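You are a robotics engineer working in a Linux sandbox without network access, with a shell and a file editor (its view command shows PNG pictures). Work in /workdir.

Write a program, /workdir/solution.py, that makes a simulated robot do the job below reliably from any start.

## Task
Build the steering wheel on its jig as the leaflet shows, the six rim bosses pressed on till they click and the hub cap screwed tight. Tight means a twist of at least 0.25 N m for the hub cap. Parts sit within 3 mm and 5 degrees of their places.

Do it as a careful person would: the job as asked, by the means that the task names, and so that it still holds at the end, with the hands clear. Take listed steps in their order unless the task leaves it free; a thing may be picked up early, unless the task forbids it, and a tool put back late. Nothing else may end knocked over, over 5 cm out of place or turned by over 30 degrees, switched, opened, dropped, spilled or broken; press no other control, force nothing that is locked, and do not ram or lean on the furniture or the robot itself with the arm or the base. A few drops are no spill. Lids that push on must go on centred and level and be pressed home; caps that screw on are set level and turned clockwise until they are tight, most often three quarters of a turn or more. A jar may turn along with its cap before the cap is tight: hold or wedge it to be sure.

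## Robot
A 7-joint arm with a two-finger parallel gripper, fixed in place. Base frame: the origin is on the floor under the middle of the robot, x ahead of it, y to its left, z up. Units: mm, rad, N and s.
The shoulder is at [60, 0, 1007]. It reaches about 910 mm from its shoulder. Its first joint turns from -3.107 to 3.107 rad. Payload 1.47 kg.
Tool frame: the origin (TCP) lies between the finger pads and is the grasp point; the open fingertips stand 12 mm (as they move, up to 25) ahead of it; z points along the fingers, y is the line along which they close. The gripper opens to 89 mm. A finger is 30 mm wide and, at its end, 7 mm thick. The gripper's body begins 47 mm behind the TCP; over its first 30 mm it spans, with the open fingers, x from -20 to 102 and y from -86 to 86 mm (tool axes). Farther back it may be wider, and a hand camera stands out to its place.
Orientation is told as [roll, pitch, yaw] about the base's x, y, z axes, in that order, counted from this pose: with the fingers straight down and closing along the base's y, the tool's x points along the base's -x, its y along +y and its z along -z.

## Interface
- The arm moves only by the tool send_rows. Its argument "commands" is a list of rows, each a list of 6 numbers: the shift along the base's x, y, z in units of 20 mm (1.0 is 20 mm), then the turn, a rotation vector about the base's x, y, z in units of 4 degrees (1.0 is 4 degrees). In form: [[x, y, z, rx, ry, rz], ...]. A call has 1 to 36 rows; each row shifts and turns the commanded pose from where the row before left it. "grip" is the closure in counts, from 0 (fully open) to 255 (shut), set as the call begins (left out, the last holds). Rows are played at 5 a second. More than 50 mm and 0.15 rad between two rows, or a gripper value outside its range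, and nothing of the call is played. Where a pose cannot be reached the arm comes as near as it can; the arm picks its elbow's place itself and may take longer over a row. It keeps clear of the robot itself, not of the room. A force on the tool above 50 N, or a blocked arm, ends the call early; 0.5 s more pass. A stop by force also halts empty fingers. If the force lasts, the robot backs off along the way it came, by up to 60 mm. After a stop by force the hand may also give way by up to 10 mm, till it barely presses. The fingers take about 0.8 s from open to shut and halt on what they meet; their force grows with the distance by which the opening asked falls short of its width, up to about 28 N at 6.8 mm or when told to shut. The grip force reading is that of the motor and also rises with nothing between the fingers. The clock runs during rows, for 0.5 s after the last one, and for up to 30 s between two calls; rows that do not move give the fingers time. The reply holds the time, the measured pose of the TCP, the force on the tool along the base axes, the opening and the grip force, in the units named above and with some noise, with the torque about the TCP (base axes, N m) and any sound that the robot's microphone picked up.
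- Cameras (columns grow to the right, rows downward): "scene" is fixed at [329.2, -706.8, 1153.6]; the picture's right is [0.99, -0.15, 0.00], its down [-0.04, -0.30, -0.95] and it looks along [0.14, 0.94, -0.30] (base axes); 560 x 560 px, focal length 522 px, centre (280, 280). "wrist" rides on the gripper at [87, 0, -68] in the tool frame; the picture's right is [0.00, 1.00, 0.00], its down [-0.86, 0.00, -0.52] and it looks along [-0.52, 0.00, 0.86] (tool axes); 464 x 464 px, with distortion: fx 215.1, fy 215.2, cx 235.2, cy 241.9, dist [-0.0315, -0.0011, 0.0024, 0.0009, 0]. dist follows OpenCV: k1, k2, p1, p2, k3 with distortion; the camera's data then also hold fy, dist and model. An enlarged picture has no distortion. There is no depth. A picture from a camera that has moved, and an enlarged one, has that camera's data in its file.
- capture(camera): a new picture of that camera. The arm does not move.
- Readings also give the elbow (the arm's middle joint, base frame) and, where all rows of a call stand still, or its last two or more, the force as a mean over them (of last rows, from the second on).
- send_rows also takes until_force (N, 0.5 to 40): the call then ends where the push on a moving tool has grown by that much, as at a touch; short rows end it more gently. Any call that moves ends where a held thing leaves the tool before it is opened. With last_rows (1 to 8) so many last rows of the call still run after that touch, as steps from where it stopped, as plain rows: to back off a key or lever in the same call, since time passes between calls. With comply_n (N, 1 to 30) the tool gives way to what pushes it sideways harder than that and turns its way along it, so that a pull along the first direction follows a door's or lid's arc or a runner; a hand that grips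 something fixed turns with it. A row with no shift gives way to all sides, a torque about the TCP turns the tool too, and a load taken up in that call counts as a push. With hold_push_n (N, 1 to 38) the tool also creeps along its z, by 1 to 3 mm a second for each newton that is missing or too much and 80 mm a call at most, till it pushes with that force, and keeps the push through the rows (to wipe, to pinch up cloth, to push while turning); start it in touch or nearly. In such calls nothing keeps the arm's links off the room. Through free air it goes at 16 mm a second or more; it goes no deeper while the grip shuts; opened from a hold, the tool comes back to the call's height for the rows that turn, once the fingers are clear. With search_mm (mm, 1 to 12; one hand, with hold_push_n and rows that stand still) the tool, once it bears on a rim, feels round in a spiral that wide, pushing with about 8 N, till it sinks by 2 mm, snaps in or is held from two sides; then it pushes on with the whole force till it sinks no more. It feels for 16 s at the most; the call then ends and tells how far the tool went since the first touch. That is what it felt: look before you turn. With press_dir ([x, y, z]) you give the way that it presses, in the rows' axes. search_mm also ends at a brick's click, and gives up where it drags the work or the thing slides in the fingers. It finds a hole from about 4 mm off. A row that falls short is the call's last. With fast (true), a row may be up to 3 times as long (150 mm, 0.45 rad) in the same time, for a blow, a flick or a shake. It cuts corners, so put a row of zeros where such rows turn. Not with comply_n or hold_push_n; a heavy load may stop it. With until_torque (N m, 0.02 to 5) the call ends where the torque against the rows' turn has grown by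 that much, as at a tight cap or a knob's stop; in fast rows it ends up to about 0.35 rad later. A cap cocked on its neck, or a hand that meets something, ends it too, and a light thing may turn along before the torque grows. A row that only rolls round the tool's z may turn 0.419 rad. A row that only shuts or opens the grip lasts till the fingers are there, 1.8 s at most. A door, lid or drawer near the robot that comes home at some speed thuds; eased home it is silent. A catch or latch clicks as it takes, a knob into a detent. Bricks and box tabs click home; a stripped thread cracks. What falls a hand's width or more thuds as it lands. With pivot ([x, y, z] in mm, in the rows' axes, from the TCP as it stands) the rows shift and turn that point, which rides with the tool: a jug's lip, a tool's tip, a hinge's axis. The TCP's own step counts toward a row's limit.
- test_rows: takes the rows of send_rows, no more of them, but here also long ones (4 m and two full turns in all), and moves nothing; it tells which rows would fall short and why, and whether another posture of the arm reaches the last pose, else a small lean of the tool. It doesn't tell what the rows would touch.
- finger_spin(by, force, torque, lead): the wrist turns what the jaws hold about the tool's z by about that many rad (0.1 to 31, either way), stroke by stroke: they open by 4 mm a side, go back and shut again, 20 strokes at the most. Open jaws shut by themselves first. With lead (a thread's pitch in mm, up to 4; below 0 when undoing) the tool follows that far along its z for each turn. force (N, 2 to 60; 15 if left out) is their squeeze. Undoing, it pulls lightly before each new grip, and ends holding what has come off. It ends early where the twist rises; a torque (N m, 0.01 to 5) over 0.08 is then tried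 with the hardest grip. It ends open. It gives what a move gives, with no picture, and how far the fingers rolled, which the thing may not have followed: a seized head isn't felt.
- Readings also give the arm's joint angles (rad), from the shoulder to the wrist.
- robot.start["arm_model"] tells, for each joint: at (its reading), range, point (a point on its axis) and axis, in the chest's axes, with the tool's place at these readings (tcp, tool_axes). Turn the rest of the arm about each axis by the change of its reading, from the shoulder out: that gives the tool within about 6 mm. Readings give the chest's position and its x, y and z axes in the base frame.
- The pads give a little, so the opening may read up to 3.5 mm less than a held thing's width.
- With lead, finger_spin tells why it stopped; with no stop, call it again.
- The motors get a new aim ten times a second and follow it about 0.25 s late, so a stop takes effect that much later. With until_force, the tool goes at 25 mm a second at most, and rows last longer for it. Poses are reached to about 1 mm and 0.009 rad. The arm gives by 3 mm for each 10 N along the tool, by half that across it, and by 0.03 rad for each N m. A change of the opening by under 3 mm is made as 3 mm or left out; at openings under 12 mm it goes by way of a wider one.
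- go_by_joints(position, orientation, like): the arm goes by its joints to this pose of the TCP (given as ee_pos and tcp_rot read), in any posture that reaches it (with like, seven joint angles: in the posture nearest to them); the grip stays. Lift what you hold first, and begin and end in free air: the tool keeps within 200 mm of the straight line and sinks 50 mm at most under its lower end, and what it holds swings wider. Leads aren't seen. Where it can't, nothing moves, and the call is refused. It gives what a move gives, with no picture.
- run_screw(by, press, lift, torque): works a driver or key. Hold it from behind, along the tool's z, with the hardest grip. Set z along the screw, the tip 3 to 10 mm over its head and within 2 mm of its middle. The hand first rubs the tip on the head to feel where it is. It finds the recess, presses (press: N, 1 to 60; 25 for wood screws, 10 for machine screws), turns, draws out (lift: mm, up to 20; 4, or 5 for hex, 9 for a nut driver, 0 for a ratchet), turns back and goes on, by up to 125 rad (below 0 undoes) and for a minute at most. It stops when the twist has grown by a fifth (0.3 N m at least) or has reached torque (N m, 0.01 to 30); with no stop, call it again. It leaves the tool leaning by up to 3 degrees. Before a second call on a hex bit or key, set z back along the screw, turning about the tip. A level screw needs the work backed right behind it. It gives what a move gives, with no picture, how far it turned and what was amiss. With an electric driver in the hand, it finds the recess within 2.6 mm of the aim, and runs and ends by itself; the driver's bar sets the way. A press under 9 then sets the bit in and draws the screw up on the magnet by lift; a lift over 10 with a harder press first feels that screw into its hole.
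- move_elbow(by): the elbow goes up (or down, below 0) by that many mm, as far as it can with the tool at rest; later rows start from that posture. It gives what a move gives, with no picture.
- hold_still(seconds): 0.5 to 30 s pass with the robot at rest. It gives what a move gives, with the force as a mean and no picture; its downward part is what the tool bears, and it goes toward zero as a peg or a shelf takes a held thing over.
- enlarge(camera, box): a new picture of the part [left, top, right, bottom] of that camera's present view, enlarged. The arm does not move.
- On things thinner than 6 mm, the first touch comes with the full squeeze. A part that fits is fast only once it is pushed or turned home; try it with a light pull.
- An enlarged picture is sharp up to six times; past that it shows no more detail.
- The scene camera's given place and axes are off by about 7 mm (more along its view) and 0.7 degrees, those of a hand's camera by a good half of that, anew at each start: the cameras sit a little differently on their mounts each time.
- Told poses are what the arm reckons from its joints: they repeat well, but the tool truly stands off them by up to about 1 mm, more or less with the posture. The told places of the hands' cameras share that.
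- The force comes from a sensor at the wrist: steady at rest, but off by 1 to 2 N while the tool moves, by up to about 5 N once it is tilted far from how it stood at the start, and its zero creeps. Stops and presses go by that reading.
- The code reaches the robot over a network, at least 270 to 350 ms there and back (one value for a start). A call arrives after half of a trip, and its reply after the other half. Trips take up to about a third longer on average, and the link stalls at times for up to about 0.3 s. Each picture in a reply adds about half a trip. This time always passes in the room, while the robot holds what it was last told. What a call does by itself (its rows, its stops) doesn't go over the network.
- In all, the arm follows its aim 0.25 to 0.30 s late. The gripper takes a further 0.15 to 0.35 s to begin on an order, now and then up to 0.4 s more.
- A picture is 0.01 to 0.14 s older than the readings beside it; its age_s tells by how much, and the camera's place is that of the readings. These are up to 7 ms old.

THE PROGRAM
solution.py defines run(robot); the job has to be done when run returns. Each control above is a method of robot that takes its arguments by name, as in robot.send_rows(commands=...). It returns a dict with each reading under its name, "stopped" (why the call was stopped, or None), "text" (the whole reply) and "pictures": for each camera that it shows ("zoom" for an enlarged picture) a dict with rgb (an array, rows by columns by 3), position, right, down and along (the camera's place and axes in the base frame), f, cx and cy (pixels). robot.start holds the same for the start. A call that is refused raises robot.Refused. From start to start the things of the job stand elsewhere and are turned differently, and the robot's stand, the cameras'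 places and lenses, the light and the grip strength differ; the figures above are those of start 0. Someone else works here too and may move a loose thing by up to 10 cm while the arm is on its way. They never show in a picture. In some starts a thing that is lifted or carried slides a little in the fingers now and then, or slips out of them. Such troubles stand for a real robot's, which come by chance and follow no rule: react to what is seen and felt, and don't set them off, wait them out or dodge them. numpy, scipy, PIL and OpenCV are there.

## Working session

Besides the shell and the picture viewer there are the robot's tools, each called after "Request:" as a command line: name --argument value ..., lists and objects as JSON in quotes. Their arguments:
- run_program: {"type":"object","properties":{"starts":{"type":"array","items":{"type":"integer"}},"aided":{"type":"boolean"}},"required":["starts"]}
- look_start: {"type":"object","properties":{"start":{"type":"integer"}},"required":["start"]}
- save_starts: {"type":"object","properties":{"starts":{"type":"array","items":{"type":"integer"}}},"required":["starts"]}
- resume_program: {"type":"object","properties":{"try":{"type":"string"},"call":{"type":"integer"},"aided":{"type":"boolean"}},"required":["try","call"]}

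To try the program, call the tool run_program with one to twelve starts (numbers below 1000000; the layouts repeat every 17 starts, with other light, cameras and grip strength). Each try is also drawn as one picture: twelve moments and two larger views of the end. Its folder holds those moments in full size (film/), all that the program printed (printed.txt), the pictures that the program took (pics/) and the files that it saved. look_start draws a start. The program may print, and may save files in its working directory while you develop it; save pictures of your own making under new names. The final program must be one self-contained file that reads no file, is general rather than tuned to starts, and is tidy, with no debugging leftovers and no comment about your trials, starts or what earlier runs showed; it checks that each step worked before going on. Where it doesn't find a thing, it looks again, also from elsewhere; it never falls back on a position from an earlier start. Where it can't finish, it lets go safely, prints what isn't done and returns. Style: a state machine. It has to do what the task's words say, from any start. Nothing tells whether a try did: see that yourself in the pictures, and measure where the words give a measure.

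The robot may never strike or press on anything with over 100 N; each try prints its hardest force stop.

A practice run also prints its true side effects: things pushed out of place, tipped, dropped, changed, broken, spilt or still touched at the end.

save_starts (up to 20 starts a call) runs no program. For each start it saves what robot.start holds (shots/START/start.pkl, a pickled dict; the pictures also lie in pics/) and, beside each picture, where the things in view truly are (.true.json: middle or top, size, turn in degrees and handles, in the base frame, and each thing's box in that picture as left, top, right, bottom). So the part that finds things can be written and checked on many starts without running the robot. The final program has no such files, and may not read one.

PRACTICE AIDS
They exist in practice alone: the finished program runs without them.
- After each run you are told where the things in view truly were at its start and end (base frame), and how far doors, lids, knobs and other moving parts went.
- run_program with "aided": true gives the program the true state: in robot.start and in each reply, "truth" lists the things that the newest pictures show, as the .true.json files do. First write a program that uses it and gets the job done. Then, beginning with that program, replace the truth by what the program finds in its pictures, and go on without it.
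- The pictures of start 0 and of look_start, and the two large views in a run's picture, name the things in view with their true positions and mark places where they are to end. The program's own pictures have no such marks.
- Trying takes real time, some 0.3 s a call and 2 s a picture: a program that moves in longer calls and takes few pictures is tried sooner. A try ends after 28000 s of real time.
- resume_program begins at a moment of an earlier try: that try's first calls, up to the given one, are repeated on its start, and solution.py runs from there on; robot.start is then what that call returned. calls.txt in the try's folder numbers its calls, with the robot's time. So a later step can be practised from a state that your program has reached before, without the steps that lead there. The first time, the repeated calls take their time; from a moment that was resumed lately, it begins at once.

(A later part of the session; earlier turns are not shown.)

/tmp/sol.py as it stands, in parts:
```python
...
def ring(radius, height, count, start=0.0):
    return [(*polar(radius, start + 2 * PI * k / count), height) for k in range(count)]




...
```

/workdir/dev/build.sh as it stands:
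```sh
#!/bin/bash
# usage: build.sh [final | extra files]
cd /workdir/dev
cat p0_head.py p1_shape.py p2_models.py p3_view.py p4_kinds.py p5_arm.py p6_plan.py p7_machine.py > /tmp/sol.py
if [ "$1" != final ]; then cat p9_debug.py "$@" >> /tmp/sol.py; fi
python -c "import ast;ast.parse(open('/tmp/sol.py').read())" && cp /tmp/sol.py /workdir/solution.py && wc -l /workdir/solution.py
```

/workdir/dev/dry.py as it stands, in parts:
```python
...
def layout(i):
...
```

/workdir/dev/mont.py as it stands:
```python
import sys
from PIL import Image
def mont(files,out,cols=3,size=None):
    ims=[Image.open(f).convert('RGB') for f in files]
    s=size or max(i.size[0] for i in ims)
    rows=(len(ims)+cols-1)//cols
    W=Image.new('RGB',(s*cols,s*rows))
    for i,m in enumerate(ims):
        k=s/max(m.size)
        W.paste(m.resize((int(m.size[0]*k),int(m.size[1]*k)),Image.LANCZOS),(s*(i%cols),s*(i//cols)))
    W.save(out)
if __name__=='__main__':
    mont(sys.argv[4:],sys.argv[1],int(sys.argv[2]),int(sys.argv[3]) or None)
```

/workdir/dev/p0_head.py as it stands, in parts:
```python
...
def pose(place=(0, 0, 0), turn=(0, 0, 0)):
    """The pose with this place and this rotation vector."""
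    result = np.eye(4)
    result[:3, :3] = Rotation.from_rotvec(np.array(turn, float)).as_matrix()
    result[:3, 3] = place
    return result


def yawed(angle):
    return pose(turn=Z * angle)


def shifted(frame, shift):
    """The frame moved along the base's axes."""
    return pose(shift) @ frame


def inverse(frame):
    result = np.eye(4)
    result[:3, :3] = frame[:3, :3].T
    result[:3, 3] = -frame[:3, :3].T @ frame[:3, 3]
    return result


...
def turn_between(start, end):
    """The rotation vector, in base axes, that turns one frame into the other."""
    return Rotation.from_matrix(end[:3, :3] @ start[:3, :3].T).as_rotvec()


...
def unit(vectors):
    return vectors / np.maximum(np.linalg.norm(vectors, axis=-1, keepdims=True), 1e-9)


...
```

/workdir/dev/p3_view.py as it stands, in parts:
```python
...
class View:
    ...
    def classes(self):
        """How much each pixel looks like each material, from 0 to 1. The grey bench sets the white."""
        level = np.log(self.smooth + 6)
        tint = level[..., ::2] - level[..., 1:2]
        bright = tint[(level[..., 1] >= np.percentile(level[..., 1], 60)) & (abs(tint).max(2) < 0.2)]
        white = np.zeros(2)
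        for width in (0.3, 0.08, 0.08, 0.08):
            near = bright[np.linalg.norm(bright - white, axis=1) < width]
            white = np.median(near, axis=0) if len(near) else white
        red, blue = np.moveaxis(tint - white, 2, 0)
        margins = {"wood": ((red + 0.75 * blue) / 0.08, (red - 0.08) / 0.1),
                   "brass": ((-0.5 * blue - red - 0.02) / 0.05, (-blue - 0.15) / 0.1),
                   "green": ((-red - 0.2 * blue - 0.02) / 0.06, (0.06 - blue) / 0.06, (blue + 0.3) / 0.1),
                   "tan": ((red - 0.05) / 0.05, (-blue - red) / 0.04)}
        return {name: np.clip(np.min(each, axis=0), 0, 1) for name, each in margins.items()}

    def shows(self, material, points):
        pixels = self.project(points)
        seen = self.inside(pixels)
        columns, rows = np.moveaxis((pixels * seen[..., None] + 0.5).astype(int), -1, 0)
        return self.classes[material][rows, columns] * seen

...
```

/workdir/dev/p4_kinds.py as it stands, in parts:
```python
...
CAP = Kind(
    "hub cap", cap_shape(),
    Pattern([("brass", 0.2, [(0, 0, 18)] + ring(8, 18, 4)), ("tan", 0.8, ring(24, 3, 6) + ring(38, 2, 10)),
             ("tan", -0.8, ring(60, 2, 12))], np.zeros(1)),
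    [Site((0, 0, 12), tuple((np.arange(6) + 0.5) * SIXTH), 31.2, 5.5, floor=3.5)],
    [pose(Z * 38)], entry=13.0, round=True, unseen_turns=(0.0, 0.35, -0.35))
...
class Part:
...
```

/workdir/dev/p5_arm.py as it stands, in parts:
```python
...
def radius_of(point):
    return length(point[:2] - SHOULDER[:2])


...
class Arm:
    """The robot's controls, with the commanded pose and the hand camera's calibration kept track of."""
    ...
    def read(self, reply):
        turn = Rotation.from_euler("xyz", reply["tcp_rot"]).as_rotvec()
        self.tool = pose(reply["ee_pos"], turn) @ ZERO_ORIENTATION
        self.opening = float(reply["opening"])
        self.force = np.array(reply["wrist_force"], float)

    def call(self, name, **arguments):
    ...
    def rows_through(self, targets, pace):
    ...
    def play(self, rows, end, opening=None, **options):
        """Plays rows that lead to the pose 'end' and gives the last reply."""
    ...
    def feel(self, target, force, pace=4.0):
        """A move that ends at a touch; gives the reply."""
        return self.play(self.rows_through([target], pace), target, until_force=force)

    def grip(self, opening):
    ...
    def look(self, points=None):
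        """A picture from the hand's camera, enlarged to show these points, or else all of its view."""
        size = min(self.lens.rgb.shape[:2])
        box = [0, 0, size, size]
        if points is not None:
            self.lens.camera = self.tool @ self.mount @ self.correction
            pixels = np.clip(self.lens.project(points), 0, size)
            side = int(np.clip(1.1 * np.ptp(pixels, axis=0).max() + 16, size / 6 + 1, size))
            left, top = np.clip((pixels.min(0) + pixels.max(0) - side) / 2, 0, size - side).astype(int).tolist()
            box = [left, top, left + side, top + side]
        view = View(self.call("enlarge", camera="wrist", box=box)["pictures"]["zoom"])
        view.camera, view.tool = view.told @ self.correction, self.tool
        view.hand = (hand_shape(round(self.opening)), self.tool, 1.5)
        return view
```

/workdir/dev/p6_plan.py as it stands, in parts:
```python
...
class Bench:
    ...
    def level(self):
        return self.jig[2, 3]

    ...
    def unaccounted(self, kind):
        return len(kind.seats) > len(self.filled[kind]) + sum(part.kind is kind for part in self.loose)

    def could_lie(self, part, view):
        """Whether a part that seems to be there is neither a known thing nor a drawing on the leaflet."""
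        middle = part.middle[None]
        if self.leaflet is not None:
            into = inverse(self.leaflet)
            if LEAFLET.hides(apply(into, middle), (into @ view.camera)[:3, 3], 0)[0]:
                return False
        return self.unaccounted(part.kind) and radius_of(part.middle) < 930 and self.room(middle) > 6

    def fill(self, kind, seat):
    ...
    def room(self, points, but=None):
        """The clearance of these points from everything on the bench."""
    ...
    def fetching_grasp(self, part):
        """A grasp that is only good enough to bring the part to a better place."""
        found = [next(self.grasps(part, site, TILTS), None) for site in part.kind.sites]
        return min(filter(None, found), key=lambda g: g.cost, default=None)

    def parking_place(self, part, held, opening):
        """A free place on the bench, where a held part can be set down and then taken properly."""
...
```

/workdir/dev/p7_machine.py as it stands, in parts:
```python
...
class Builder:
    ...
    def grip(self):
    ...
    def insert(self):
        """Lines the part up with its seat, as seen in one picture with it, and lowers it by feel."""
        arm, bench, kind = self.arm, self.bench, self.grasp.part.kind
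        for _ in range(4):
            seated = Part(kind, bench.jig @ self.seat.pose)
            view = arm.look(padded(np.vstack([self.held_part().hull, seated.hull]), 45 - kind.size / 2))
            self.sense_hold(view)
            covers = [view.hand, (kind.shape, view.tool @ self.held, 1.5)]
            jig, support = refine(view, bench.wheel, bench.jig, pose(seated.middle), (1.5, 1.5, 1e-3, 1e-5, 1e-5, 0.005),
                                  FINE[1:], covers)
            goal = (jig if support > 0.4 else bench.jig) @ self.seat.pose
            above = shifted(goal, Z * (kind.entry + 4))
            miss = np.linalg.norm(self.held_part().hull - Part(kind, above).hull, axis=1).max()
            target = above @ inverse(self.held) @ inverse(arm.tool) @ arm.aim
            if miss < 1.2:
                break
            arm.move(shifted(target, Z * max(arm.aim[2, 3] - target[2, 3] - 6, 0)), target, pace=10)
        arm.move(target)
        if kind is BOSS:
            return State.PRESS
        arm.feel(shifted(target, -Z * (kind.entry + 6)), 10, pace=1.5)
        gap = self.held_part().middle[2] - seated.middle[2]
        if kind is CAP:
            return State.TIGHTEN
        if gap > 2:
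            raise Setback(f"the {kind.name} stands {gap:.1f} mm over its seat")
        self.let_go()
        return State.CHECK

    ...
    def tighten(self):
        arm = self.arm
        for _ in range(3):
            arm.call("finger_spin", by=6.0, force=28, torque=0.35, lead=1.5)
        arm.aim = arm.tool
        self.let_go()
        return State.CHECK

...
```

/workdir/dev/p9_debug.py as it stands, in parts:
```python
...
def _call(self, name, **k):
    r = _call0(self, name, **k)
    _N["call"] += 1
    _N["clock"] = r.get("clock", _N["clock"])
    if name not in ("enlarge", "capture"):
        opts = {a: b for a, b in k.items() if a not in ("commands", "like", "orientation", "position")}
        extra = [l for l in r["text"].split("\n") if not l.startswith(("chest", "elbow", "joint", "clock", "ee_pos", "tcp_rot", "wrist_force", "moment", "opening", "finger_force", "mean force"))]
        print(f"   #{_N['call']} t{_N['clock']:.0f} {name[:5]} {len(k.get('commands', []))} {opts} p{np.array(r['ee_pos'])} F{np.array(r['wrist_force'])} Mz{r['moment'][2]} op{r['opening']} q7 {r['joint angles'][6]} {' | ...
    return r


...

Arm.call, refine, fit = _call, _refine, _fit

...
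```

Request:
run_program --starts '[0]'

```text
start 0: the program ran to its end; ended at 266 s after 134 calls; force stops 0; side effects: none; picture: runs/008_start0/film.png
truly, at the start (base frame, mm): wheel spoke middle [128.0, 434.0, 753.0], turned 108.0 degrees; wheel spoke middle [29.0, 527.0, 753.0], turned -134.0 degrees; wheel spoke middle [-30.0, 705.0, 753.0], turned -33.0 degrees; wheel spoke middle [232.0, 601.0, 753.0], turned -131.0 degrees; wheel spoke middle [174.0, 643.0, 753.0], turned -135.0 degrees; wheel spoke middle [76.0, 789.0, 753.0], turned -178.0 degrees; rim segment middle [582.0, -10.0, 750.0], turned -41.0 degrees; rim segment middle [549.0, 286.0, 750.0], turned 6.0 degrees; rim segment middle [497.0, 58.0, 750.0], turned 87.0 degrees; rim segment middle [574.0, 169.0, 750.0], turned 140.0 degrees; rim segment middle [773.0, 235.0, 750.0], turned -114.0 degrees; rim segment middle [719.0, -83.0, 750.0], turned 135.0 degrees; rim boss middle [596.0, 93.0, 746.0], turned 96.0 degrees; rim boss middle [391.0, 97.0, 746.0], turned 121.0 degrees; rim boss middle [723.0, 115.0, 746.0], turned 141.0 degrees; rim boss middle [634.0, 247.0, 746.0], turned 88.0 degrees
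truly, at the end (base frame, mm): wheel spoke middle [371.0, 439.0, 771.0], turned 75.0 degrees; wheel spoke middle [29.0, 527.0, 753.0], turned -134.0 degrees; wheel spoke middle [-30.0, 705.0, 753.0], turned -33.0 degrees; wheel spoke middle [322.0, 255.0, 771.0], turned -105.0 degrees; wheel spoke middle [174.0, 643.0, 753.0], turned -135.0 degrees; wheel spoke middle [76.0, 789.0, 753.0], turned -178.0 degrees; rim segment middle [582.0, -10.0, 750.0], turned -41.0 degrees; rim segment middle [549.0, 286.0, 750.0], turned 6.0 degrees; rim segment middle [497.0, 58.0, 750.0], turned 87.0 degrees; rim segment middle [574.0, 169.0, 750.0], turned 140.0 degrees; rim segment middle [773.0, 235.0, 750.0], turned -114.0 degrees; rim segment middle [719.0, -83.0, 750.0], turned 135.0 degrees; rim boss middle [596.0, 93.0, 746.0], turned 96.0 degrees; rim boss middle [391.0, 97.0, 746.0], turned 121.0 degrees; rim boss middle [723.0, 115.0, 746.0], turned 141.0 degrees; rim boss middle [634.0, 247.0, 746.0], turned 88.0 degrees
[343.4 560.1 769.9] F[ 0.5  0.1 -0.1] Mz-0.01 op46.3 q7 -0.096 
   #117 t161 send_ 1 {'grip': 254} p[343.2 560.2 769.9] F[-0.3 -1.  -0.1] Mz0.0 op31.2 q7 -0.094 
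   #118 t163 send_ 4 {} p[343.8 560.1 802.2] F[-0.2  0.2 -3.6] Mz0.0 op31.2 q7 -0.093 
== carry real 168 
   fit138 cap sup 0.80 n279 d[0.01 0.21 0.09] r[-0.05 -0.6  -0.06] at[343.92 560.23 771.98]
   #120 t166 send_ 8 {} p[346.5 345.6 830.2] F[ 0.2 -0.1 -3.5] Mz0.0 op31.2 q7 -0.072 
== insert real 173 seat 0 twist -0.10
   fit139 cap sup 0.89 n273 d[-0.89  0.46  0.54] r[-0.48 -0.19 -0.02] at[346.49 344.75 799.45]
   fit140 wheel sup 0.82 n404 d[-0.21  0.1   0.  ] r[-0.    0.   -0.05] at[346.41 346.28 739.77]
   #122 t168 send_ 2 {} p[346.7 346.  825.8] F[ 0.   0.  -3.7] Mz-0.01 op31.2 q7 -0.089 
   fit141 cap sup 0.87 n278 d[ 0.21 -0.32  0.1 ] r[ 0.14 -0.07 -0.1 ] at[346.64 345.9  794.95]
   fit142 wheel sup 0.86 n357 d[0.08 0.13 0.  ] r[-0.    0.   -0.02] at[346.7  346.3  739.77]
   #124 t170 send_ 1 {} p[346.9 347.2 825. ] F[ 0.   0.  -3.3] Mz-0.01 op31.2 q7 -0.091 
   #125 t173 send_ 13 {'until_force': 10} p[346.1 345.9 815.3] F[ 1.4  0.3 -4.1] Mz0.02 op31.2 q7 -0.112 stopped in row 10: the force on the tool changed by as much as was asked; the commanded pose now lies on the row's line, as far along as the tool got
== tighten real 183 
   #126 t193 finge 0 {'by': 6.0, 'force': 28, 'torque': 0.35, 'lead': 1.5} p[346.2 346.1 814.1] F[ 0.1  0.  -0.7] Mz-0.01 op48.0 q7 2.777 fingers rolled: 6.004 | strokes: 3
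   #127 t224 finge 0 {'by': 6.0, 'force': 28, 'torque': 0.35, 'lead': 1.5} p[345.6 345.2 812.3] F[ 0.   0.2 -0.8] Mz0.0 op48.0 q7 2.623 fingers rolled: 6.004 | strokes: 3
   #128 t254 finge 0 {'by': 6.0, 'force': 28, 'torque': 0.35, 'lead': 1.5} p[345.8 346.1 811. ] F[ 0.3 -0.2 -0.6] Mz-0.02 op48.0 q7 2.386 fingers rolled: 6.004 | strokes: 3
   #129 t256 send_ 1 {'grip': 126} p[345.8 346.1 811. ] F[ 0.3  0.1 -0.7] Mz-0.01 op44.8 q7 2.386 
   #130 t257 send_ 3 {} p[344.5 344.1 881. ] F[-0.1  0.3 -0.9] Mz0.0 op44.8 q7 2.395 
== check real 279 
   #131 t260 send_ 1 {'grip': 1} p[344.8 344.2 880.9] F[ 0.1  0.1 -0.5] Mz-0.01 op88.3 q7 2.393 
   fit143 cap sup 0.70 n433 d[ 0.06 -0.3   1.89] r[ 0.46 -0.24 -0.06] at[346.73 345.97 779.66]
== choose real 282 
== inspect real 282 
   #133 t265 send_ 20 {'grip': 1} p[313.7 308.4 960.4] F[-0.3  0.6 -0.2] Mz-0.04 op88.3 q7 0.101 
spoke: NOT DONE, 4 of 6 not fitted
rim segment: NOT DONE, 6 of 6 not fitted
rim boss: NOT DONE, 6 of 6 not fitted
hub cap: done
```

```bash
cd /workdir; wc -l dev/p?_*.py; cut -c1-210 runs/008_start0/printed.txt | grep -v "fit[0-9]* .* sup 0\.[0-5]" | awk 'NR<=26 || NR>100' | head -150
```

```text
   86 dev/p0_head.py
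  144 dev/p1_shape.py
  146 dev/p2_models.py
  204 dev/p3_view.py
   79 dev/p4_kinds.py
  128 dev/p5_arm.py
  210 dev/p6_plan.py
  332 dev/p7_machine.py
   73 dev/p9_debug.py
 1402 total
== find_jig real 0 
   #2 t4 go_by 0 {} p[ 305.3  315.6 1039.8] F[-0.1  0.7  0.2] Mz-0.02 op88.8 q7 -0.012 
== calibrate real 5 
   #4 t10 send_ 20 {'grip': 1} p[332.9 344.4 880.1] F[ 0.1  0.1 -0.3] Mz-0.01 op88.8 q7 -2.377 
   #6 t14 send_ 11 {'grip': 1} p[340.3 359.7 879.9] F[ 0.   0.1 -0.2] Mz-0.01 op88.8 q7 -1.173 
   #8 t18 send_ 11 {'grip': 1} p[357.6 358.2 879.5] F[-0.3  0.2 -0.5] Mz-0.01 op88.8 q7 -0.033 
   #10 t21 send_ 11 {'grip': 1} p[362.2 341.6 879.7] F[ 0.1  0.1 -0.4] Mz-0.01 op88.8 q7 1.14 
   #12 t25 send_ 11 {'grip': 1} p[348.8 331.6 879.8] F[ 0.2  0.2 -0.7] Mz-0.01 op88.8 q7 2.368 
   calib [0.5848, 1.0843, 0.4017, 0.0026, -3.5977, 1.1981, 7.5272, 0.0057, 0.0026, 0.0001] [0.8, 0.85, 0.8, 0.77, 0.76]
   calib [0.0461, -0.0299, -2.4154, 0.0009, -0.1324, -1.1718, 1.9649, 0.0004, 0.0006, -0.0007] [0.82, 0.86, 0.81, 0.79, 0.78]
   #14 t32 send_ 20 {'grip': 254} p[275.8 275.5 834.7] F[ 0.5  0.1 -0.6] Mz-0.01 op0.0 q7 0.122 
   #15 t33 send_ 1 {} p[276.5 275.5 800.1] F[-0.2 -0.3 -0.5] Mz-0.01 op0.0 q7 0.059 
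   #16 t37 send_ 21 {'until_force': 5} p[275.9 275.3 776. ] F[0.  0.1 0.1] Mz0.0 op0.0 q7 -0.009 stopped in row 12: the force on the tool changed by as much as was asked; the commanded pose now lies on the row'
   calib [-0.0021, 0.0043, -0.0, 0.001, -0.1004, 0.9274, -1.5248, 0.0, 0.0006, -0.0008] [0.82, 0.86, 0.81, 0.79, 0.78]
   calib [-0.0021, 0.0015, -0.0, 0.001, -0.0913, 0.0038, 0.0028, 0.0, 0.0005, -0.0009] [0.82, 0.86, 0.81, 0.79, 0.78]
   #17 t40 send_ 9 {'grip': 1} p[ 328.   323.7 1040.3] F[0.  1.7 0.4] Mz-0.13 op88.1 q7 0.393 
== survey real 34 
   #19 t43 send_ 6 {'grip': 1} p[ 347.5  346.8 1049.9] F[-0.1  1.2 -0.1] Mz-0.06 op88.1 q7 0.201 
   fit1 cap sup 0.77 n464 d[ 1.73  3.2  -0.  ] r[ 0.    0.   -5.66] at[342.46 560.18 739.77]
   fit2 cap sup 0.64 n465 d[ 1.71  3.21 -0.  ] r[ 0.   -0.   -6.67] at[342.44 560.19 739.77]
   fit3 cap sup 0.78 n464 d[ 1.74  3.2  -0.  ] r[ 0.    0.   14.18] at[342.47 560.18 739.77]
   fit5 segment sup 0.85 n371 d[ 1.14  1.32 -0.  ] r[ 0.   -0.    6.22] at[446.8  275.68 739.77]
   fit13 segment sup 0.79 n350 d[ 0.64  3.63 -0.  ] r[-0.   -0.    5.43] at[655.15 103.81 739.77]
   fit19 spoke sup 0.80 n457 d[-0.87 -2.27 -0.  ] r[-0.   -0.    4.83] at[240.55 708.35 739.77]
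   fit27 spoke sup 0.76 n457 d[ 0.09  0.67 -0.  ] r[-0.    0.    3.76] at[293.95 671.55 739.77]
   fit29 boss sup 0.92 n150 d[2.68 1.89 0.  ] r[ 0. -0. -0.] at[597.87  93.35 739.77]
   #117 t161 send_ 1 {'grip': 254} p[343.2 560.2 769.9] F[-0.3 -1.  -0.1] Mz0.0 op31.2 q7 -0.094 
   #118 t163 send_ 4 {} p[343.8 560.1 802.2] F[-0.2  0.2 -3.6] Mz0.0 op31.2 q7 -0.093 
== carry real 168 
   fit138 cap sup 0.80 n279 d[0.01 0.21 0.09] r[-0.05 -0.6  -0.06] at[343.92 560.23 771.98]
   #120 t166 send_ 8 {} p[346.5 345.6 830.2] F[ 0.2 -0.1 -3.5] Mz0.0 op31.2 q7 -0.072 
== insert real 173 seat 0 twist -0.10
   fit139 cap sup 0.89 n273 d[-0.89  0.46  0.54] r[-0.48 -0.19 -0.02] at[346.49 344.75 799.45]
   fit140 wheel sup 0.82 n404 d[-0.21  0.1   0.  ] r[-0.    0.   -0.05] at[346.41 346.28 739.77]
   #122 t168 send_ 2 {} p[346.7 346.  825.8] F[ 0.   0.  -3.7] Mz-0.01 op31.2 q7 -0.089 
   fit141 cap sup 0.87 n278 d[ 0.21 -0.32  0.1 ] r[ 0.14 -0.07 -0.1 ] at[346.64 345.9  794.95]
   fit142 wheel sup 0.86 n357 d[0.08 0.13 0.  ] r[-0.    0.   -0.02] at[346.7  346.3  739.77]
   #124 t170 send_ 1 {} p[346.9 347.2 825. ] F[ 0.   0.  -3.3] Mz-0.01 op31.2 q7 -0.091 
   #125 t173 send_ 13 {'until_force': 10} p[346.1 345.9 815.3] F[ 1.4  0.3 -4.1] Mz0.02 op31.2 q7 -0.112 stopped in row 10: the force on the tool changed by as much as was asked; the commanded pose now lies on 
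== tighten real 183 
   #126 t193 finge 0 {'by': 6.0, 'force': 28, 'torque': 0.35, 'lead': 1.5} p[346.2 346.1 814.1] F[ 0.1  0.  -0.7] Mz-0.01 op48.0 q7 2.777 fingers rolled: 6.004 | strokes: 3
   #127 t224 finge 0 {'by': 6.0, 'force': 28, 'torque': 0.35, 'lead': 1.5} p[345.6 345.2 812.3] F[ 0.   0.2 -0.8] Mz0.0 op48.0 q7 2.623 fingers rolled: 6.004 | strokes: 3
   #128 t254 finge 0 {'by': 6.0, 'force': 28, 'torque': 0.35, 'lead': 1.5} p[345.8 346.1 811. ] F[ 0.3 -0.2 -0.6] Mz-0.02 op48.0 q7 2.386 fingers rolled: 6.004 | strokes: 3
   #129 t256 send_ 1 {'grip': 126} p[345.8 346.1 811. ] F[ 0.3  0.1 -0.7] Mz-0.01 op44.8 q7 2.386 
   #130 t257 send_ 3 {} p[344.5 344.1 881. ] F[-0.1  0.3 -0.9] Mz0.0 op44.8 q7 2.395 
== check real 279 
   #131 t260 send_ 1 {'grip': 1} p[344.8 344.2 880.9] F[ 0.1  0.1 -0.5] Mz-0.01 op88.3 q7 2.393 
   fit143 cap sup 0.70 n433 d[ 0.06 -0.3   1.89] r[ 0.46 -0.24 -0.06] at[346.73 345.97 779.66]
== choose real 282 
== inspect real 282 
   #133 t265 send_ 20 {'grip': 1} p[313.7 308.4 960.4] F[-0.3  0.6 -0.2] Mz-0.04 op88.3 q7 0.101 
spoke: NOT DONE, 4 of 6 not fitted
rim segment: NOT DONE, 6 of 6 not fitted
rim boss: NOT DONE, 6 of 6 not fitted
hub cap: done
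```

```bash
cd /workdir; grep -n "== choose" runs/008_start0/printed.txt | head -1; sed -n '/== choose/,/#117/p' runs/008_start0/printed.txt | cut -c1-200 | head -70; grep "fit[0-9]" runs/008_start0/printed.txt | head -121 | awk '{print $2,$4}' | sort | uniq -c | awk '{printf "%s:%s(%s) ",$2,$3,$1}'; python dev/mont.py /tmp/a.png 4 400 runs/008_start0/fit01{2[3-9],30,3[7-9],4[0-3]}.jpg
```

```text
145:== choose real 97 
== choose real 97 
== look real 97 spoke at [127.74 433.03 752.77] r438 fetch False lean 0 twist 0.51 open 32 site [68.5 -0.   3. ]
   #79 t97 send_ 17 {'grip': 1} p[136.1 407.8 838.7] F[ 0.2  0.2 -0.3] Mz-0.01 op88.1 q7 -0.524 
   fit123 spoke sup 0.87 n380 d[-0.02  0.6   0.  ] r[-0.    0.   -0.14] at[157.92 342.55 739.77]
== grip real 101 
   #81 t100 send_ 3 {'grip': 163} p[136.6 407.5 798.8] F[ 0.1  0.  -0.5] Mz-0.01 op32.1 q7 -0.586 
   #82 t102 send_ 8 {'until_force': 6} p[136.4 407.9 768.4] F[ 0.1 -0.5 -0.3] Mz-0.01 op31.6 q7 -0.644 
   #83 t104 send_ 1 {'grip': 254} p[136.3 407.8 768.4] F[ 0.  -0.4 -0.2] Mz0.0 op16.8 q7 -0.644 
   #84 t106 send_ 4 {} p[136.3 407.7 800.3] F[ 0.4  0.1 -0.8] Mz-0.01 op16.8 q7 -0.579 
== carry real 108 
   fit124 spoke sup 0.90 n343 d[ 0.37  0.71 -0.22] r[-0.13 -0.06 -0.31] at[158.87 343.15 771.95]
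   #86 t109 send_ 8 {} p[364.  412.8 829.3] F[-0.2 -0.2 -0.6] Mz-0.01 op16.8 q7 -0.59 
== insert real 112 seat 5 twist 0.38
   fit125 spoke sup 0.91 n337 d[ 0.46 -0.62  0.38] r[0.33 0.07 0.05] at[346.93 347.02 800.61]
   fit126 wheel sup 0.89 n587 d[ 0.09  0.03 -0.  ] r[ 0.   -0.   -0.01] at[346.7  346.2  739.77]
   #88 t111 send_ 3 {} p[363.5 411.6 802.3] F[ 0.1 -0.2 -1.1] Mz0.0 op16.8 q7 -0.62 
   fit127 spoke sup 0.88 n337 d[ 0.13  0.3  -0.59] r[ 0.02 -0.15  0.05] at[346.36 345.99 774.26]
   fit128 wheel sup 0.91 n613 d[ 0.27 -0.05 -0.  ] r[0.   0.   0.02] at[346.91 346.11 739.77]
   #90 t112 send_ 1 {} p[363.5 411.8 803.4] F[ 0.6 -0.3 -1. ] Mz0.0 op16.8 q7 -0.627 
   #91 t116 send_ 13 {'until_force': 10} p[363.5 412.6 786.2] F[-1.  -1.6  4.5] Mz0.0 op16.8 q7 -0.648 
   #92 t118 send_ 1 {'grip': 168} p[363.6 412.5 784.1] F[ 0.2 -0.2 -0.3] Mz0.0 op30.4 q7 -0.649 
   #93 t119 send_ 3 {} p[363.5 412.  854.2] F[-0.3 -0.1 -1. ] Mz-0.01 op30.4 q7 -0.559 
== check real 124 
   #94 t121 send_ 1 {'grip': 1} p[363.8 412.2 854.3] F[-0.2 -0.1 -1.3] Mz-0.01 op88.3 q7 -0.56 
   fit129 spoke sup 0.81 n383 d[0.15 0.61 0.06] r[-0.09 -0.35 -0.04] at[346.79 346.78 757.83]
== choose real 126 
== look real 126 spoke at [230.7  599.39 752.77] r623 fetch False lean 0 twist -0.42 open 32 site [68.5 -0.   3. ]
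   #96 t125 send_ 8 {'grip': 1} p[249.9 620.5 838.8] F[-0.1  0.2 -0.4] Mz0.0 op88.3 q7 0.19 
   fit130 spoke sup 0.96 n392 d[0.86 0.72 0.  ] r[ 0.   -0.    0.43] at[294.27 672.74 739.77]
== grip real 130 
   #98 t128 send_ 3 {'grip': 163} p[249.3 621.5 797.9] F[ 0.   0.  -0.8] Mz-0.01 op32.3 q7 0.175 
   #99 t131 send_ 8 {'until_force': 6} p[249.4 621.7 767.7] F[ 0.5 -0.1 -0.1] Mz0.0 op32.3 q7 0.152 
   #100 t133 send_ 1 {'grip': 254} p[249.6 621.5 767.7] F[ 0.4 -0.3  0. ] Mz0.0 op16.8 q7 0.152 
   #101 t134 send_ 4 {} p[249.8 621.4 799.6] F[ 0.   0.2 -0.8] Mz-0.01 op16.8 q7 0.166 
== carry real 138 
   fit131 spoke sup 0.92 n221 d[ 0.28 -0.46 -0.52] r[ 0.32  0.31 -0.06] at[294.24 673.28 772.55]
   #103 t138 send_ 11 {} p[329.  280.3 827.6] F[-0.1  0.4 -1.1] Mz-0.01 op16.8 q7 -0.478 
== insert real 142 seat 2 twist 0.51
   fit132 spoke sup 0.89 n218 d[-0.15  0.57  0.14] r[-0.28 -0.17 -0.04] at[346.47 345.97 799.74]
   fit133 wheel sup 0.96 n383 d[-0.26  0.2  -0.  ] r[0.   0.   0.03] at[346.32 346.39 739.77]
   #105 t140 send_ 3 {} p[329.3 280.9 802.1] F[ 0.2 -0.1 -0.7] Mz-0.01 op16.8 q7 -0.569 
   fit134 spoke sup 0.91 n219 d[-0.11 -0.3  -0.43] r[ 0.04  0.11 -0.04] at[346.54 346.73 775.28]
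   fit135 wheel sup 0.97 n257 d[-0.32  0.24  0.  ] r[0.   0.   0.03] at[346.25 346.43 739.77]
   #107 t142 send_ 1 {} p[328.4 281.1 802.1] F[-0.1  0.  -0.8] Mz0.0 op16.8 q7 -0.559 
   #108 t146 send_ 13 {'until_force': 10} p[328.9 281.2 785.5] F[-0.3 -0.2  0.2] Mz0.0 op16.8 q7 -0.648 stopped in row 13: the force on the tool changed by as much as was asked; the commanded pose now
   #109 t147 send_ 1 {'grip': 168} p[329.  281.2 785.5] F[-0.1  0.2 -0.6] Mz-0.01 op30.4 q7 -0.648 
   #110 t149 send_ 3 {} p[329.1 281.1 855.5] F[ 0.4 -0.3 -0.8] Mz0.0 op30.4 q7 -0.405 
== check real 154 
   #111 t151 send_ 1 {'grip': 1} p[329.2 281.2 855.7] F[ 0.  -0.1 -0.7] Mz0.0 op88.3 q7 -0.4 
   fit136 spoke sup 0.92 n382 d[-0.25  0.53  0.42] r[ 0.21 -0.13  0.25] at[346.   346.86 758.57]
== choose real 156 
== look real 156 hub cap at [342.47 560.18 752.62] r627 fetch False lean 0 twist -0.16 open 47 site [ 0.  -0.   5.5]
   #113 t154 send_ 9 {'grip': 1} p[341.7 559.7 839.6] F[-0.1 -0.3 -1.1] Mz-0.01 op88.3 q7 -0.082 
   fit137 cap sup 0.87 n424 d[0.75 0.38 0.  ] r[-0.    0.   -0.51] at[343.22 560.56 739.77]
== grip real 159 
   #115 t157 send_ 3 {'grip': 121} p[343.2 559.8 800.4] F[-0.2 -0.1 -0.8] Mz0.0 op46.3 q7 -0.094 
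   #116 t159 send_ 8 {'until_force': 6} p[343.4 560.1 769.9] F[ 0.5  0.1 -0.1] Mz-0.01 op46.3 q7 -0.096 
   #117 t161 send_ 1 {'grip': 254} p[343.2 560.2 769.9] F[-0.3 -1.  -0.1] Mz0.0 op31.2 q7 -0.094 
== choose real 282 
== inspect real 282 
   #133 t265 send_ 20 {'grip': 1} p[313.7 308.4 960.4] F[-0.3  0.6 -0.2] Mz-0.04 op88.3 q7 0.101 
spoke: NOT DONE, 4 of 6 not fitted
rim segment: NOT DONE, 6 of 6 not fitted
rim boss: NOT DONE, 6 of 6 not fitted
hub cap: done
boss:0.36(1) boss:0.51(1) boss:0.87(1) boss:0.90(1) boss:0.91(1) boss:0.92(1) boss:0.93(1) boss:0.97(1) cap:0.64(1) cap:0.77(1) cap:0.78(1) segment:0.00(22) segment:0.02(2) segment:0.03(3) segment:0.04(2) segment:0.05(3) segment:0.06(3) segment:0.07(4) segment:0.08(3) segment:0.09(2) segment:0.10(1) segment:0.11(1) segment:0.13(3) segment:0.14(1) segment:0.15(2) segment:0.16(4) segment:0.17(3) segment:0.18(4) segment:0.19(8) segment:0.20(3) segment:0.21(2) segment:0.22(3) segment:0.23(2) segment:0.24(1) segment:0.25(2) segment:0.26(1) segment:0.27(1) segment:0.28(2) segment:0.50(1) segment:0.51(1) segment:0.59(1) segment:0.79(1) segment:0.81(1) segment:0.85(1) segment:0.89(1) segment:0.95(1) spoke:0.05(1) spoke:0.12(2) spoke:0.13(1) spoke:0.27(1) spoke:0.30(1) spoke:0.36(1) spoke:0.41(1) spoke:0.76(2) spoke:0.77(1) spoke:0.78(1) spoke:0.80(1) spoke:0.82(1) 
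```

View /tmp/a.png

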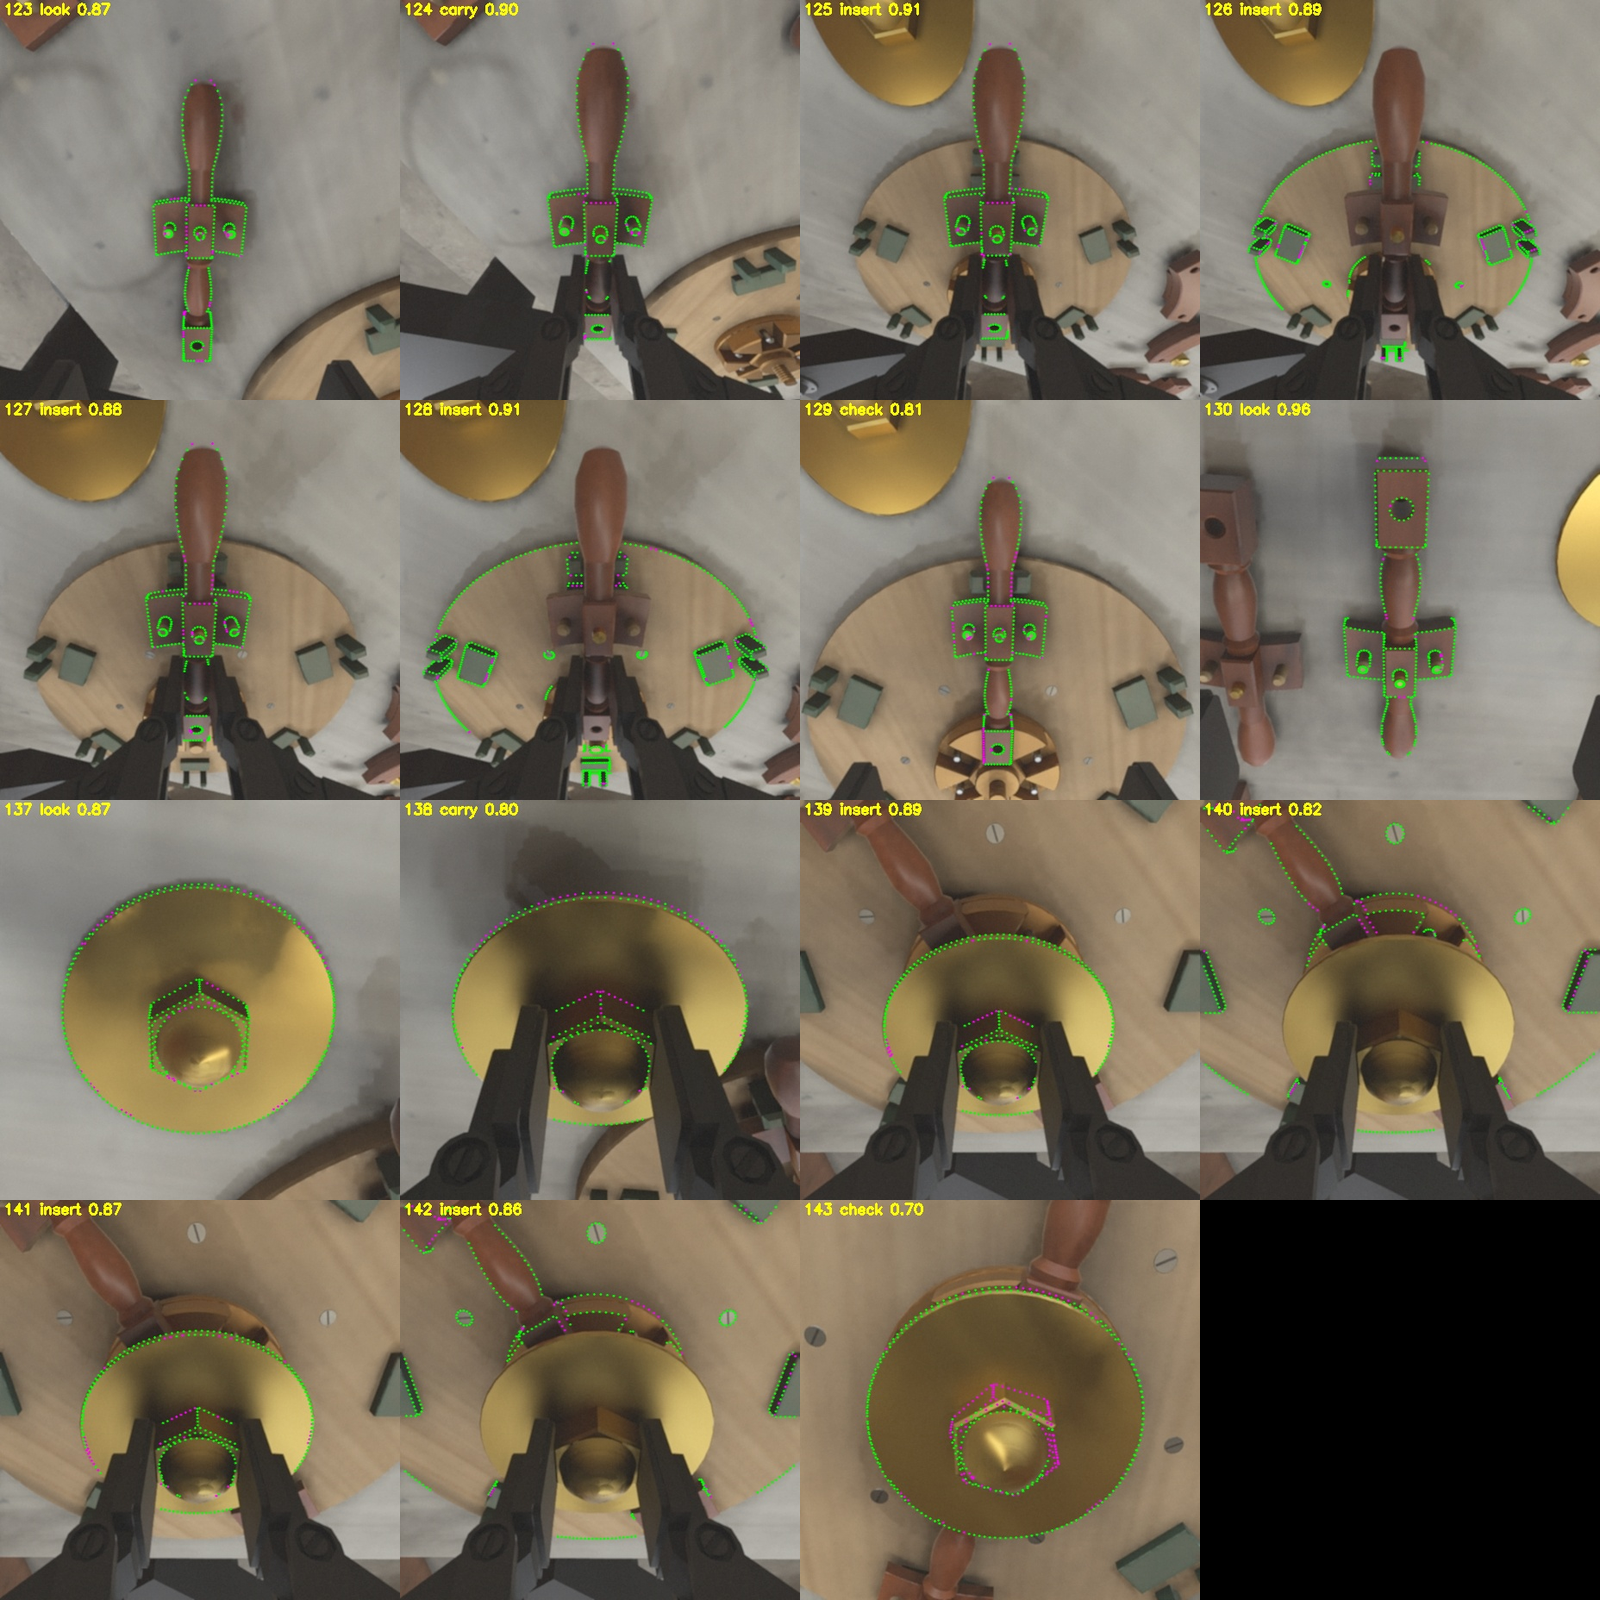

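```bash
cd /workdir/dev; python - <<'E'
s=open('p5_arm.py').read()
s=s.replace('''        return self.play(self.rows_through([target], pace), target, until_force=force)
''','''        start, way = self.aim, unit((target - self.aim)[:3, 3])
        reply = self.play(self.rows_through([target], pace), target, until_force=force)
        if reply["stopped"]:
            self.aim = shifted(start, way * (way @ (self.tool - start)[:3, 3]))
        return reply
''')
s=s.replace('''        view.camera, view.tool = view.told @ self.correction, self.tool
''','''        self.tool = view.told @ inverse(self.mount)
        view.camera, view.tool = view.told @ self.correction, self.tool
''')
open('p5_arm.py','w').write(s)

s=open('p3_view.py').read()
s=s.replace('''                   "tan": ((red - 0.05) / 0.05, (-blue - red) / 0.04)}''','''                   "tan": ((red - 0.05) / 0.05, (-blue - red) / 0.04),
                   "grey": ((0.16 - np.hypot(red, blue)) / 0.06, (level[..., 1] - light + 0.75) / 0.15)}''')
s=s.replace('''        bright = tint[(level[..., 1] >= np.percentile(level[..., 1], 60)) & (abs(tint).max(2) < 0.2)]''','''        light = np.percentile(level[..., 1], 80)
        bright = tint[(level[..., 1] >= light - 0.15) & (abs(tint).max(2) < 0.2)]''')
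open('p3_view.py','w').write(s)

s=open('p6_plan.py').read()
s=s.replace('''        return self.unaccounted(part.kind) and radius_of(part.middle) < 930 and self.room(middle) > 6
''','''        around = middle + ring(part.kind.size + 12, -10, 16)
        on_bench = np.maximum(view.shows("grey", around), view.shows("tan", around)).mean() > 0.4
        return on_bench and self.unaccounted(part.kind) and radius_of(part.middle) < 930 and self.room(middle) > 6
''')
open('p6_plan.py','w').write(s)

s=open('p7_machine.py').read()
s=s.replace("target = above @ inverse(self.held) @ inverse(arm.tool) @ arm.aim","target = above @ inverse(self.held)")
s=s.replace("if miss < 1.2:","if miss < 1.8:")
s=s.replace('''        for _ in range(3):
            arm.call("finger_spin", by=6.0, force=28, torque=0.35, lead=1.5)
        arm.aim = arm.tool
''','''        arm.call("finger_spin", by=31.0, force=28, torque=0.4, lead=1.75)
        arm.aim = arm.tool
        arm.grip(0)
        arm.play([[0, 0, 0, 0, 0, -0.25]] * 12, arm.aim @ yawed(np.radians(12)), until_torque=0.35)
        arm.call("hold_still", seconds=0.5)
''')
s=s.replace("45 - kind.size / 2))","max(40 - kind.size / 2, 10)))")
open('p7_machine.py','w').write(s)
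s=open('p9_debug.py').read()
s=s.replace("Arm.call, refine, fit = _call, _refine, _fit","""_move0 = Arm.move


def _move(self, *a, **k):
    _move0(self, *a, **k)
    print("      err", (self.tool - self.aim)[:3, 3], np.degrees(turn_between(self.aim, self.tool)))


Arm.call, refine, fit, Arm.move = _call, _refine, _fit, _move""")
s=s.replace("""[:400]}")""","""[:400].replace('the force on the tool changed by as much as was asked; the commanded pose now lies on the row', 'TOUCH').replace("'s line, as far along as the tool got", "")}")""")
open('p9_debug.py','w').write(s)
E
./build.sh
```

```text
1421 /workdir/solution.py
```

Request:
run_program --starts '[0]'

```text
start 0: the program ran to its end; ended at 99 s after 70 calls; force stops 0; side effects: wheel cap is still touched; picture: runs/009_start0/film.png
truly, at the start (base frame, mm): wheel spoke middle [128.0, 434.0, 753.0], turned 108.0 degrees; wheel spoke middle [29.0, 527.0, 753.0], turned -134.0 degrees; wheel spoke middle [-30.0, 705.0, 753.0], turned -33.0 degrees; wheel spoke middle [232.0, 601.0, 753.0], turned -131.0 degrees; wheel spoke middle [174.0, 643.0, 753.0], turned -135.0 degrees; wheel spoke middle [76.0, 789.0, 753.0], turned -178.0 degrees; rim segment middle [582.0, -10.0, 750.0], turned -41.0 degrees; rim segment middle [549.0, 286.0, 750.0], turned 6.0 degrees; rim segment middle [497.0, 58.0, 750.0], turned 87.0 degrees; rim segment middle [574.0, 169.0, 750.0], turned 140.0 degrees; rim segment middle [773.0, 235.0, 750.0], turned -114.0 degrees; rim segment middle [719.0, -83.0, 750.0], turned 135.0 degrees; rim boss middle [596.0, 93.0, 746.0], turned 96.0 degrees; rim boss middle [391.0, 97.0, 746.0], turned 121.0 degrees; rim boss middle [723.0, 115.0, 746.0], turned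 141.0 degrees; rim boss middle [634.0, 247.0, 746.0], turned 88.0 degrees
truly, at the end (base frame, mm): wheel spoke middle [128.0, 434.0, 753.0], turned 108.0 degrees; wheel spoke middle [29.0, 527.0, 753.0], turned -134.0 degrees; wheel spoke middle [-30.0, 705.0, 753.0], turned -33.0 degrees; wheel spoke middle [232.0, 601.0, 753.0], turned -131.0 degrees; wheel spoke middle [174.0, 643.0, 753.0], turned -135.0 degrees; wheel spoke middle [76.0, 789.0, 753.0], turned -178.0 degrees; rim segment middle [582.0, -10.0, 750.0], turned -41.0 degrees; rim segment middle [549.0, 286.0, 750.0], turned 6.0 degrees; rim segment middle [497.0, 58.0, 750.0], turned 87.0 degrees; rim segment middle [574.0, 169.0, 750.0], turned 140.0 degrees; rim segment middle [773.0, 235.0, 750.0], turned -114.0 degrees; rim segment middle [719.0, -83.0, 750.0], turned 135.0 degrees; rim boss middle [596.0, 93.0, 746.0], turned 96.0 degrees; rim boss middle [391.0, 97.0, 746.0], turned 121.0 degrees; rim boss middle [723.0, 115.0, 746.0], turned 141.0 degrees; rim boss middle [634.0, 247.0, 746.0], turned 88.0 degrees
.16 n393 d[-2.48  2.   -0.  ] r[ 0.    0.   -4.79] at[668.15  20.58 739.87]
   fit83 segment sup 0.20 n372 d[ 1.52  3.52 -0.  ] r[ 0.   -0.    7.92] at[501.61  45.95 739.87]
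   fit84 segment sup 0.17 n363 d[3.08 0.09 0.  ] r[-0.    0.   -0.95] at[664.49 -80.85 739.87]
   fit85 segment sup 0.53 n372 d[ 1.95 -4.85  0.  ] r[-0.   -0.    0.29] at[505.42  58.24 739.87]
   fit86 segment sup 0.21 n363 d[-3.8  -4.28  0.  ] r[-0.   -0.   -4.75] at[675.   -75.3  739.87]
   fit87 boss sup 0.93 n147 d[ 1.78  2.59 -0.  ] r[0. 0. 0.] at[391.69  96.01 739.87]
   fit88 boss sup 0.92 n146 d[6.45 0.42 0.  ] r[ 0.  0. -0.] at[723.49 116.56 739.87]
   fit89 boss sup 0.90 n147 d[ 6.63 -1.18  0.  ] r[0. 0. 0.] at[734.33  27.32 739.87]
   #61 t83 send_ 7 {'grip': 1} p[ 509.4   -9.1 1049.6] F[-0.3  1.4 -0.4] Mz-0.09 op88.3 q7 0.405 
      err [-0.5   0.24 -0.27] [ 0.22  0.28 -0.13]
   fit90 segment sup 0.95 n331 d[ 0.36  6.46 -0.  ] r[-0.   -0.    3.97] at[503.93  57.78 739.87]
   fit91 segment sup 0.30 n354 d[ 2.58 -3.34 -0.  ] r[-0.   -0.    3.57] at[657.85 -93.56 739.87]
   fit92 segment sup 0.18 n356 d[ 3.29 -2.69 -0.  ] r[-0.   -0.    1.57] at[678.61 -67.23 739.87]
   fit93 segment sup 0.64 n332 d[-4.21 -5.64 -0.  ] r[-0.   -0.    5.47] at[503.93  57.78 739.87]
== choose real 77 
== look real 77 hub cap at [342.11 559.62 752.72] r627 fetch True lean 0 twist -0.15 open 47 site [ 0.  -0.   5.5]
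   #64 t89 send_ 19 {'grip': 1} p[341.5 560.4 840.7] F[ 0.4  0.1 -0.7] Mz0.0 op88.3 q7 -0.023 
      err [-0.61  0.78  0.78] [-0.4  -0.07 -0.14]
   fit94 cap sup 0.88 n423 d[0.66 0.68 0.  ] r[-0.    0.   -1.12] at[342.78 560.3  739.87]
== grip real 81 
   #66 t92 send_ 3 {'grip': 121} p[342.4 560.5 800.5] F[ 0.4  0.3 -0.6] Mz-0.01 op47.2 q7 -0.021 
      err [-0.38  0.2   0.58] [-0.23  0.17  0.06]
   #67 t94 send_ 8 {'until_force': 6} p[342.6 560.8 769.9] F[ 0.2  0.3 -0.2] Mz0.0 op47.2 q7 -0.042 
   #68 t96 send_ 1 {'grip': 254} p[342.8 560.8 770.3] F[ 0.   0.4 -0.3] Mz0.02 op31.2 q7 -0.042 
   #69 t98 send_ 4 {} p[342.2 561.  802.7] F[ 0.2  0.  -3.2] Mz-0.01 op31.2 q7 -0.026 
      err [-0.58  0.7   0.78] [-0.25  0.04  0.06]
== carry real 89 
   fit95 cap sup 0.84 n277 d[-0.43 -0.5   0.2 ] r[-0.17 -0.7  -0.31] at[342.73 560.37 771.75]
== park real 90 
PARK: there is no room to set the hub cap down
== recover real 91 
== give_up real 91 
spoke: NOT DONE, 6 of 6 not fitted
rim segment: NOT DONE, 6 of 6 not fitted
rim boss: NOT DONE, 6 of 6 not fitted
hub cap: NOT DONE, 1 of 1 not fitted
```

```bash
cd /workdir; python dev/mont.py /tmp/a.png 8 200 $(grep -E "fit[0-9]+ " runs/009_start0/printed.txt | awk '$4<0.3 && NR%2==0 {printf "runs/009_start0/fit%04d.jpg ", substr($1,4)}'); cat > /tmp/q.py <<'E'
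exec(open('/workdir/dev/dry.py').read().split("if __name__")[0])
B=layout(0); P=Part(CAP,pose((342.7,560.3,740),Z*-0.1)); B.loose.append(P); g=B.fetching_grasp(P); B.loose.remove(P)
held=inverse(g.tool)@P.pose
print(B.parking_place(P,held,45)); print(CAP.middle,CAP.size)
B.jig=shifted(B.jig,-Z*0.13);print(B.parking_place(P,held,45))
print(B.room(np.array([[100,600,900.]])))
E
python /tmp/q.py; ls runs/009_start0/pics | head -20
```

```text
[[  1.     0.1    0.   688.96]
 [ -0.1    1.     0.    36.27]
 [  0.     0.     1.   740.  ]
 [  0.     0.     0.     1.  ]]
[ 0.    0.   12.85] 48.05010405815996
[[  1.     0.1    0.   688.96]
 [ -0.1    1.     0.    36.27]
 [  0.     0.     1.   739.87]
 [  0.     0.     0.     1.  ]]
22.0
000_scene.json
000_scene.png
000_wrist.json
000_wrist.png
001_scene.json
001_scene.png
003_zoom.json
003_zoom.png
006_zoom.json
006_zoom.png
008_zoom.json
008_zoom.png
011_zoom.json
011_zoom.png
013_zoom.json
013_zoom.png
016_zoom.json
016_zoom.png
023_zoom.json
023_zoom.png
```

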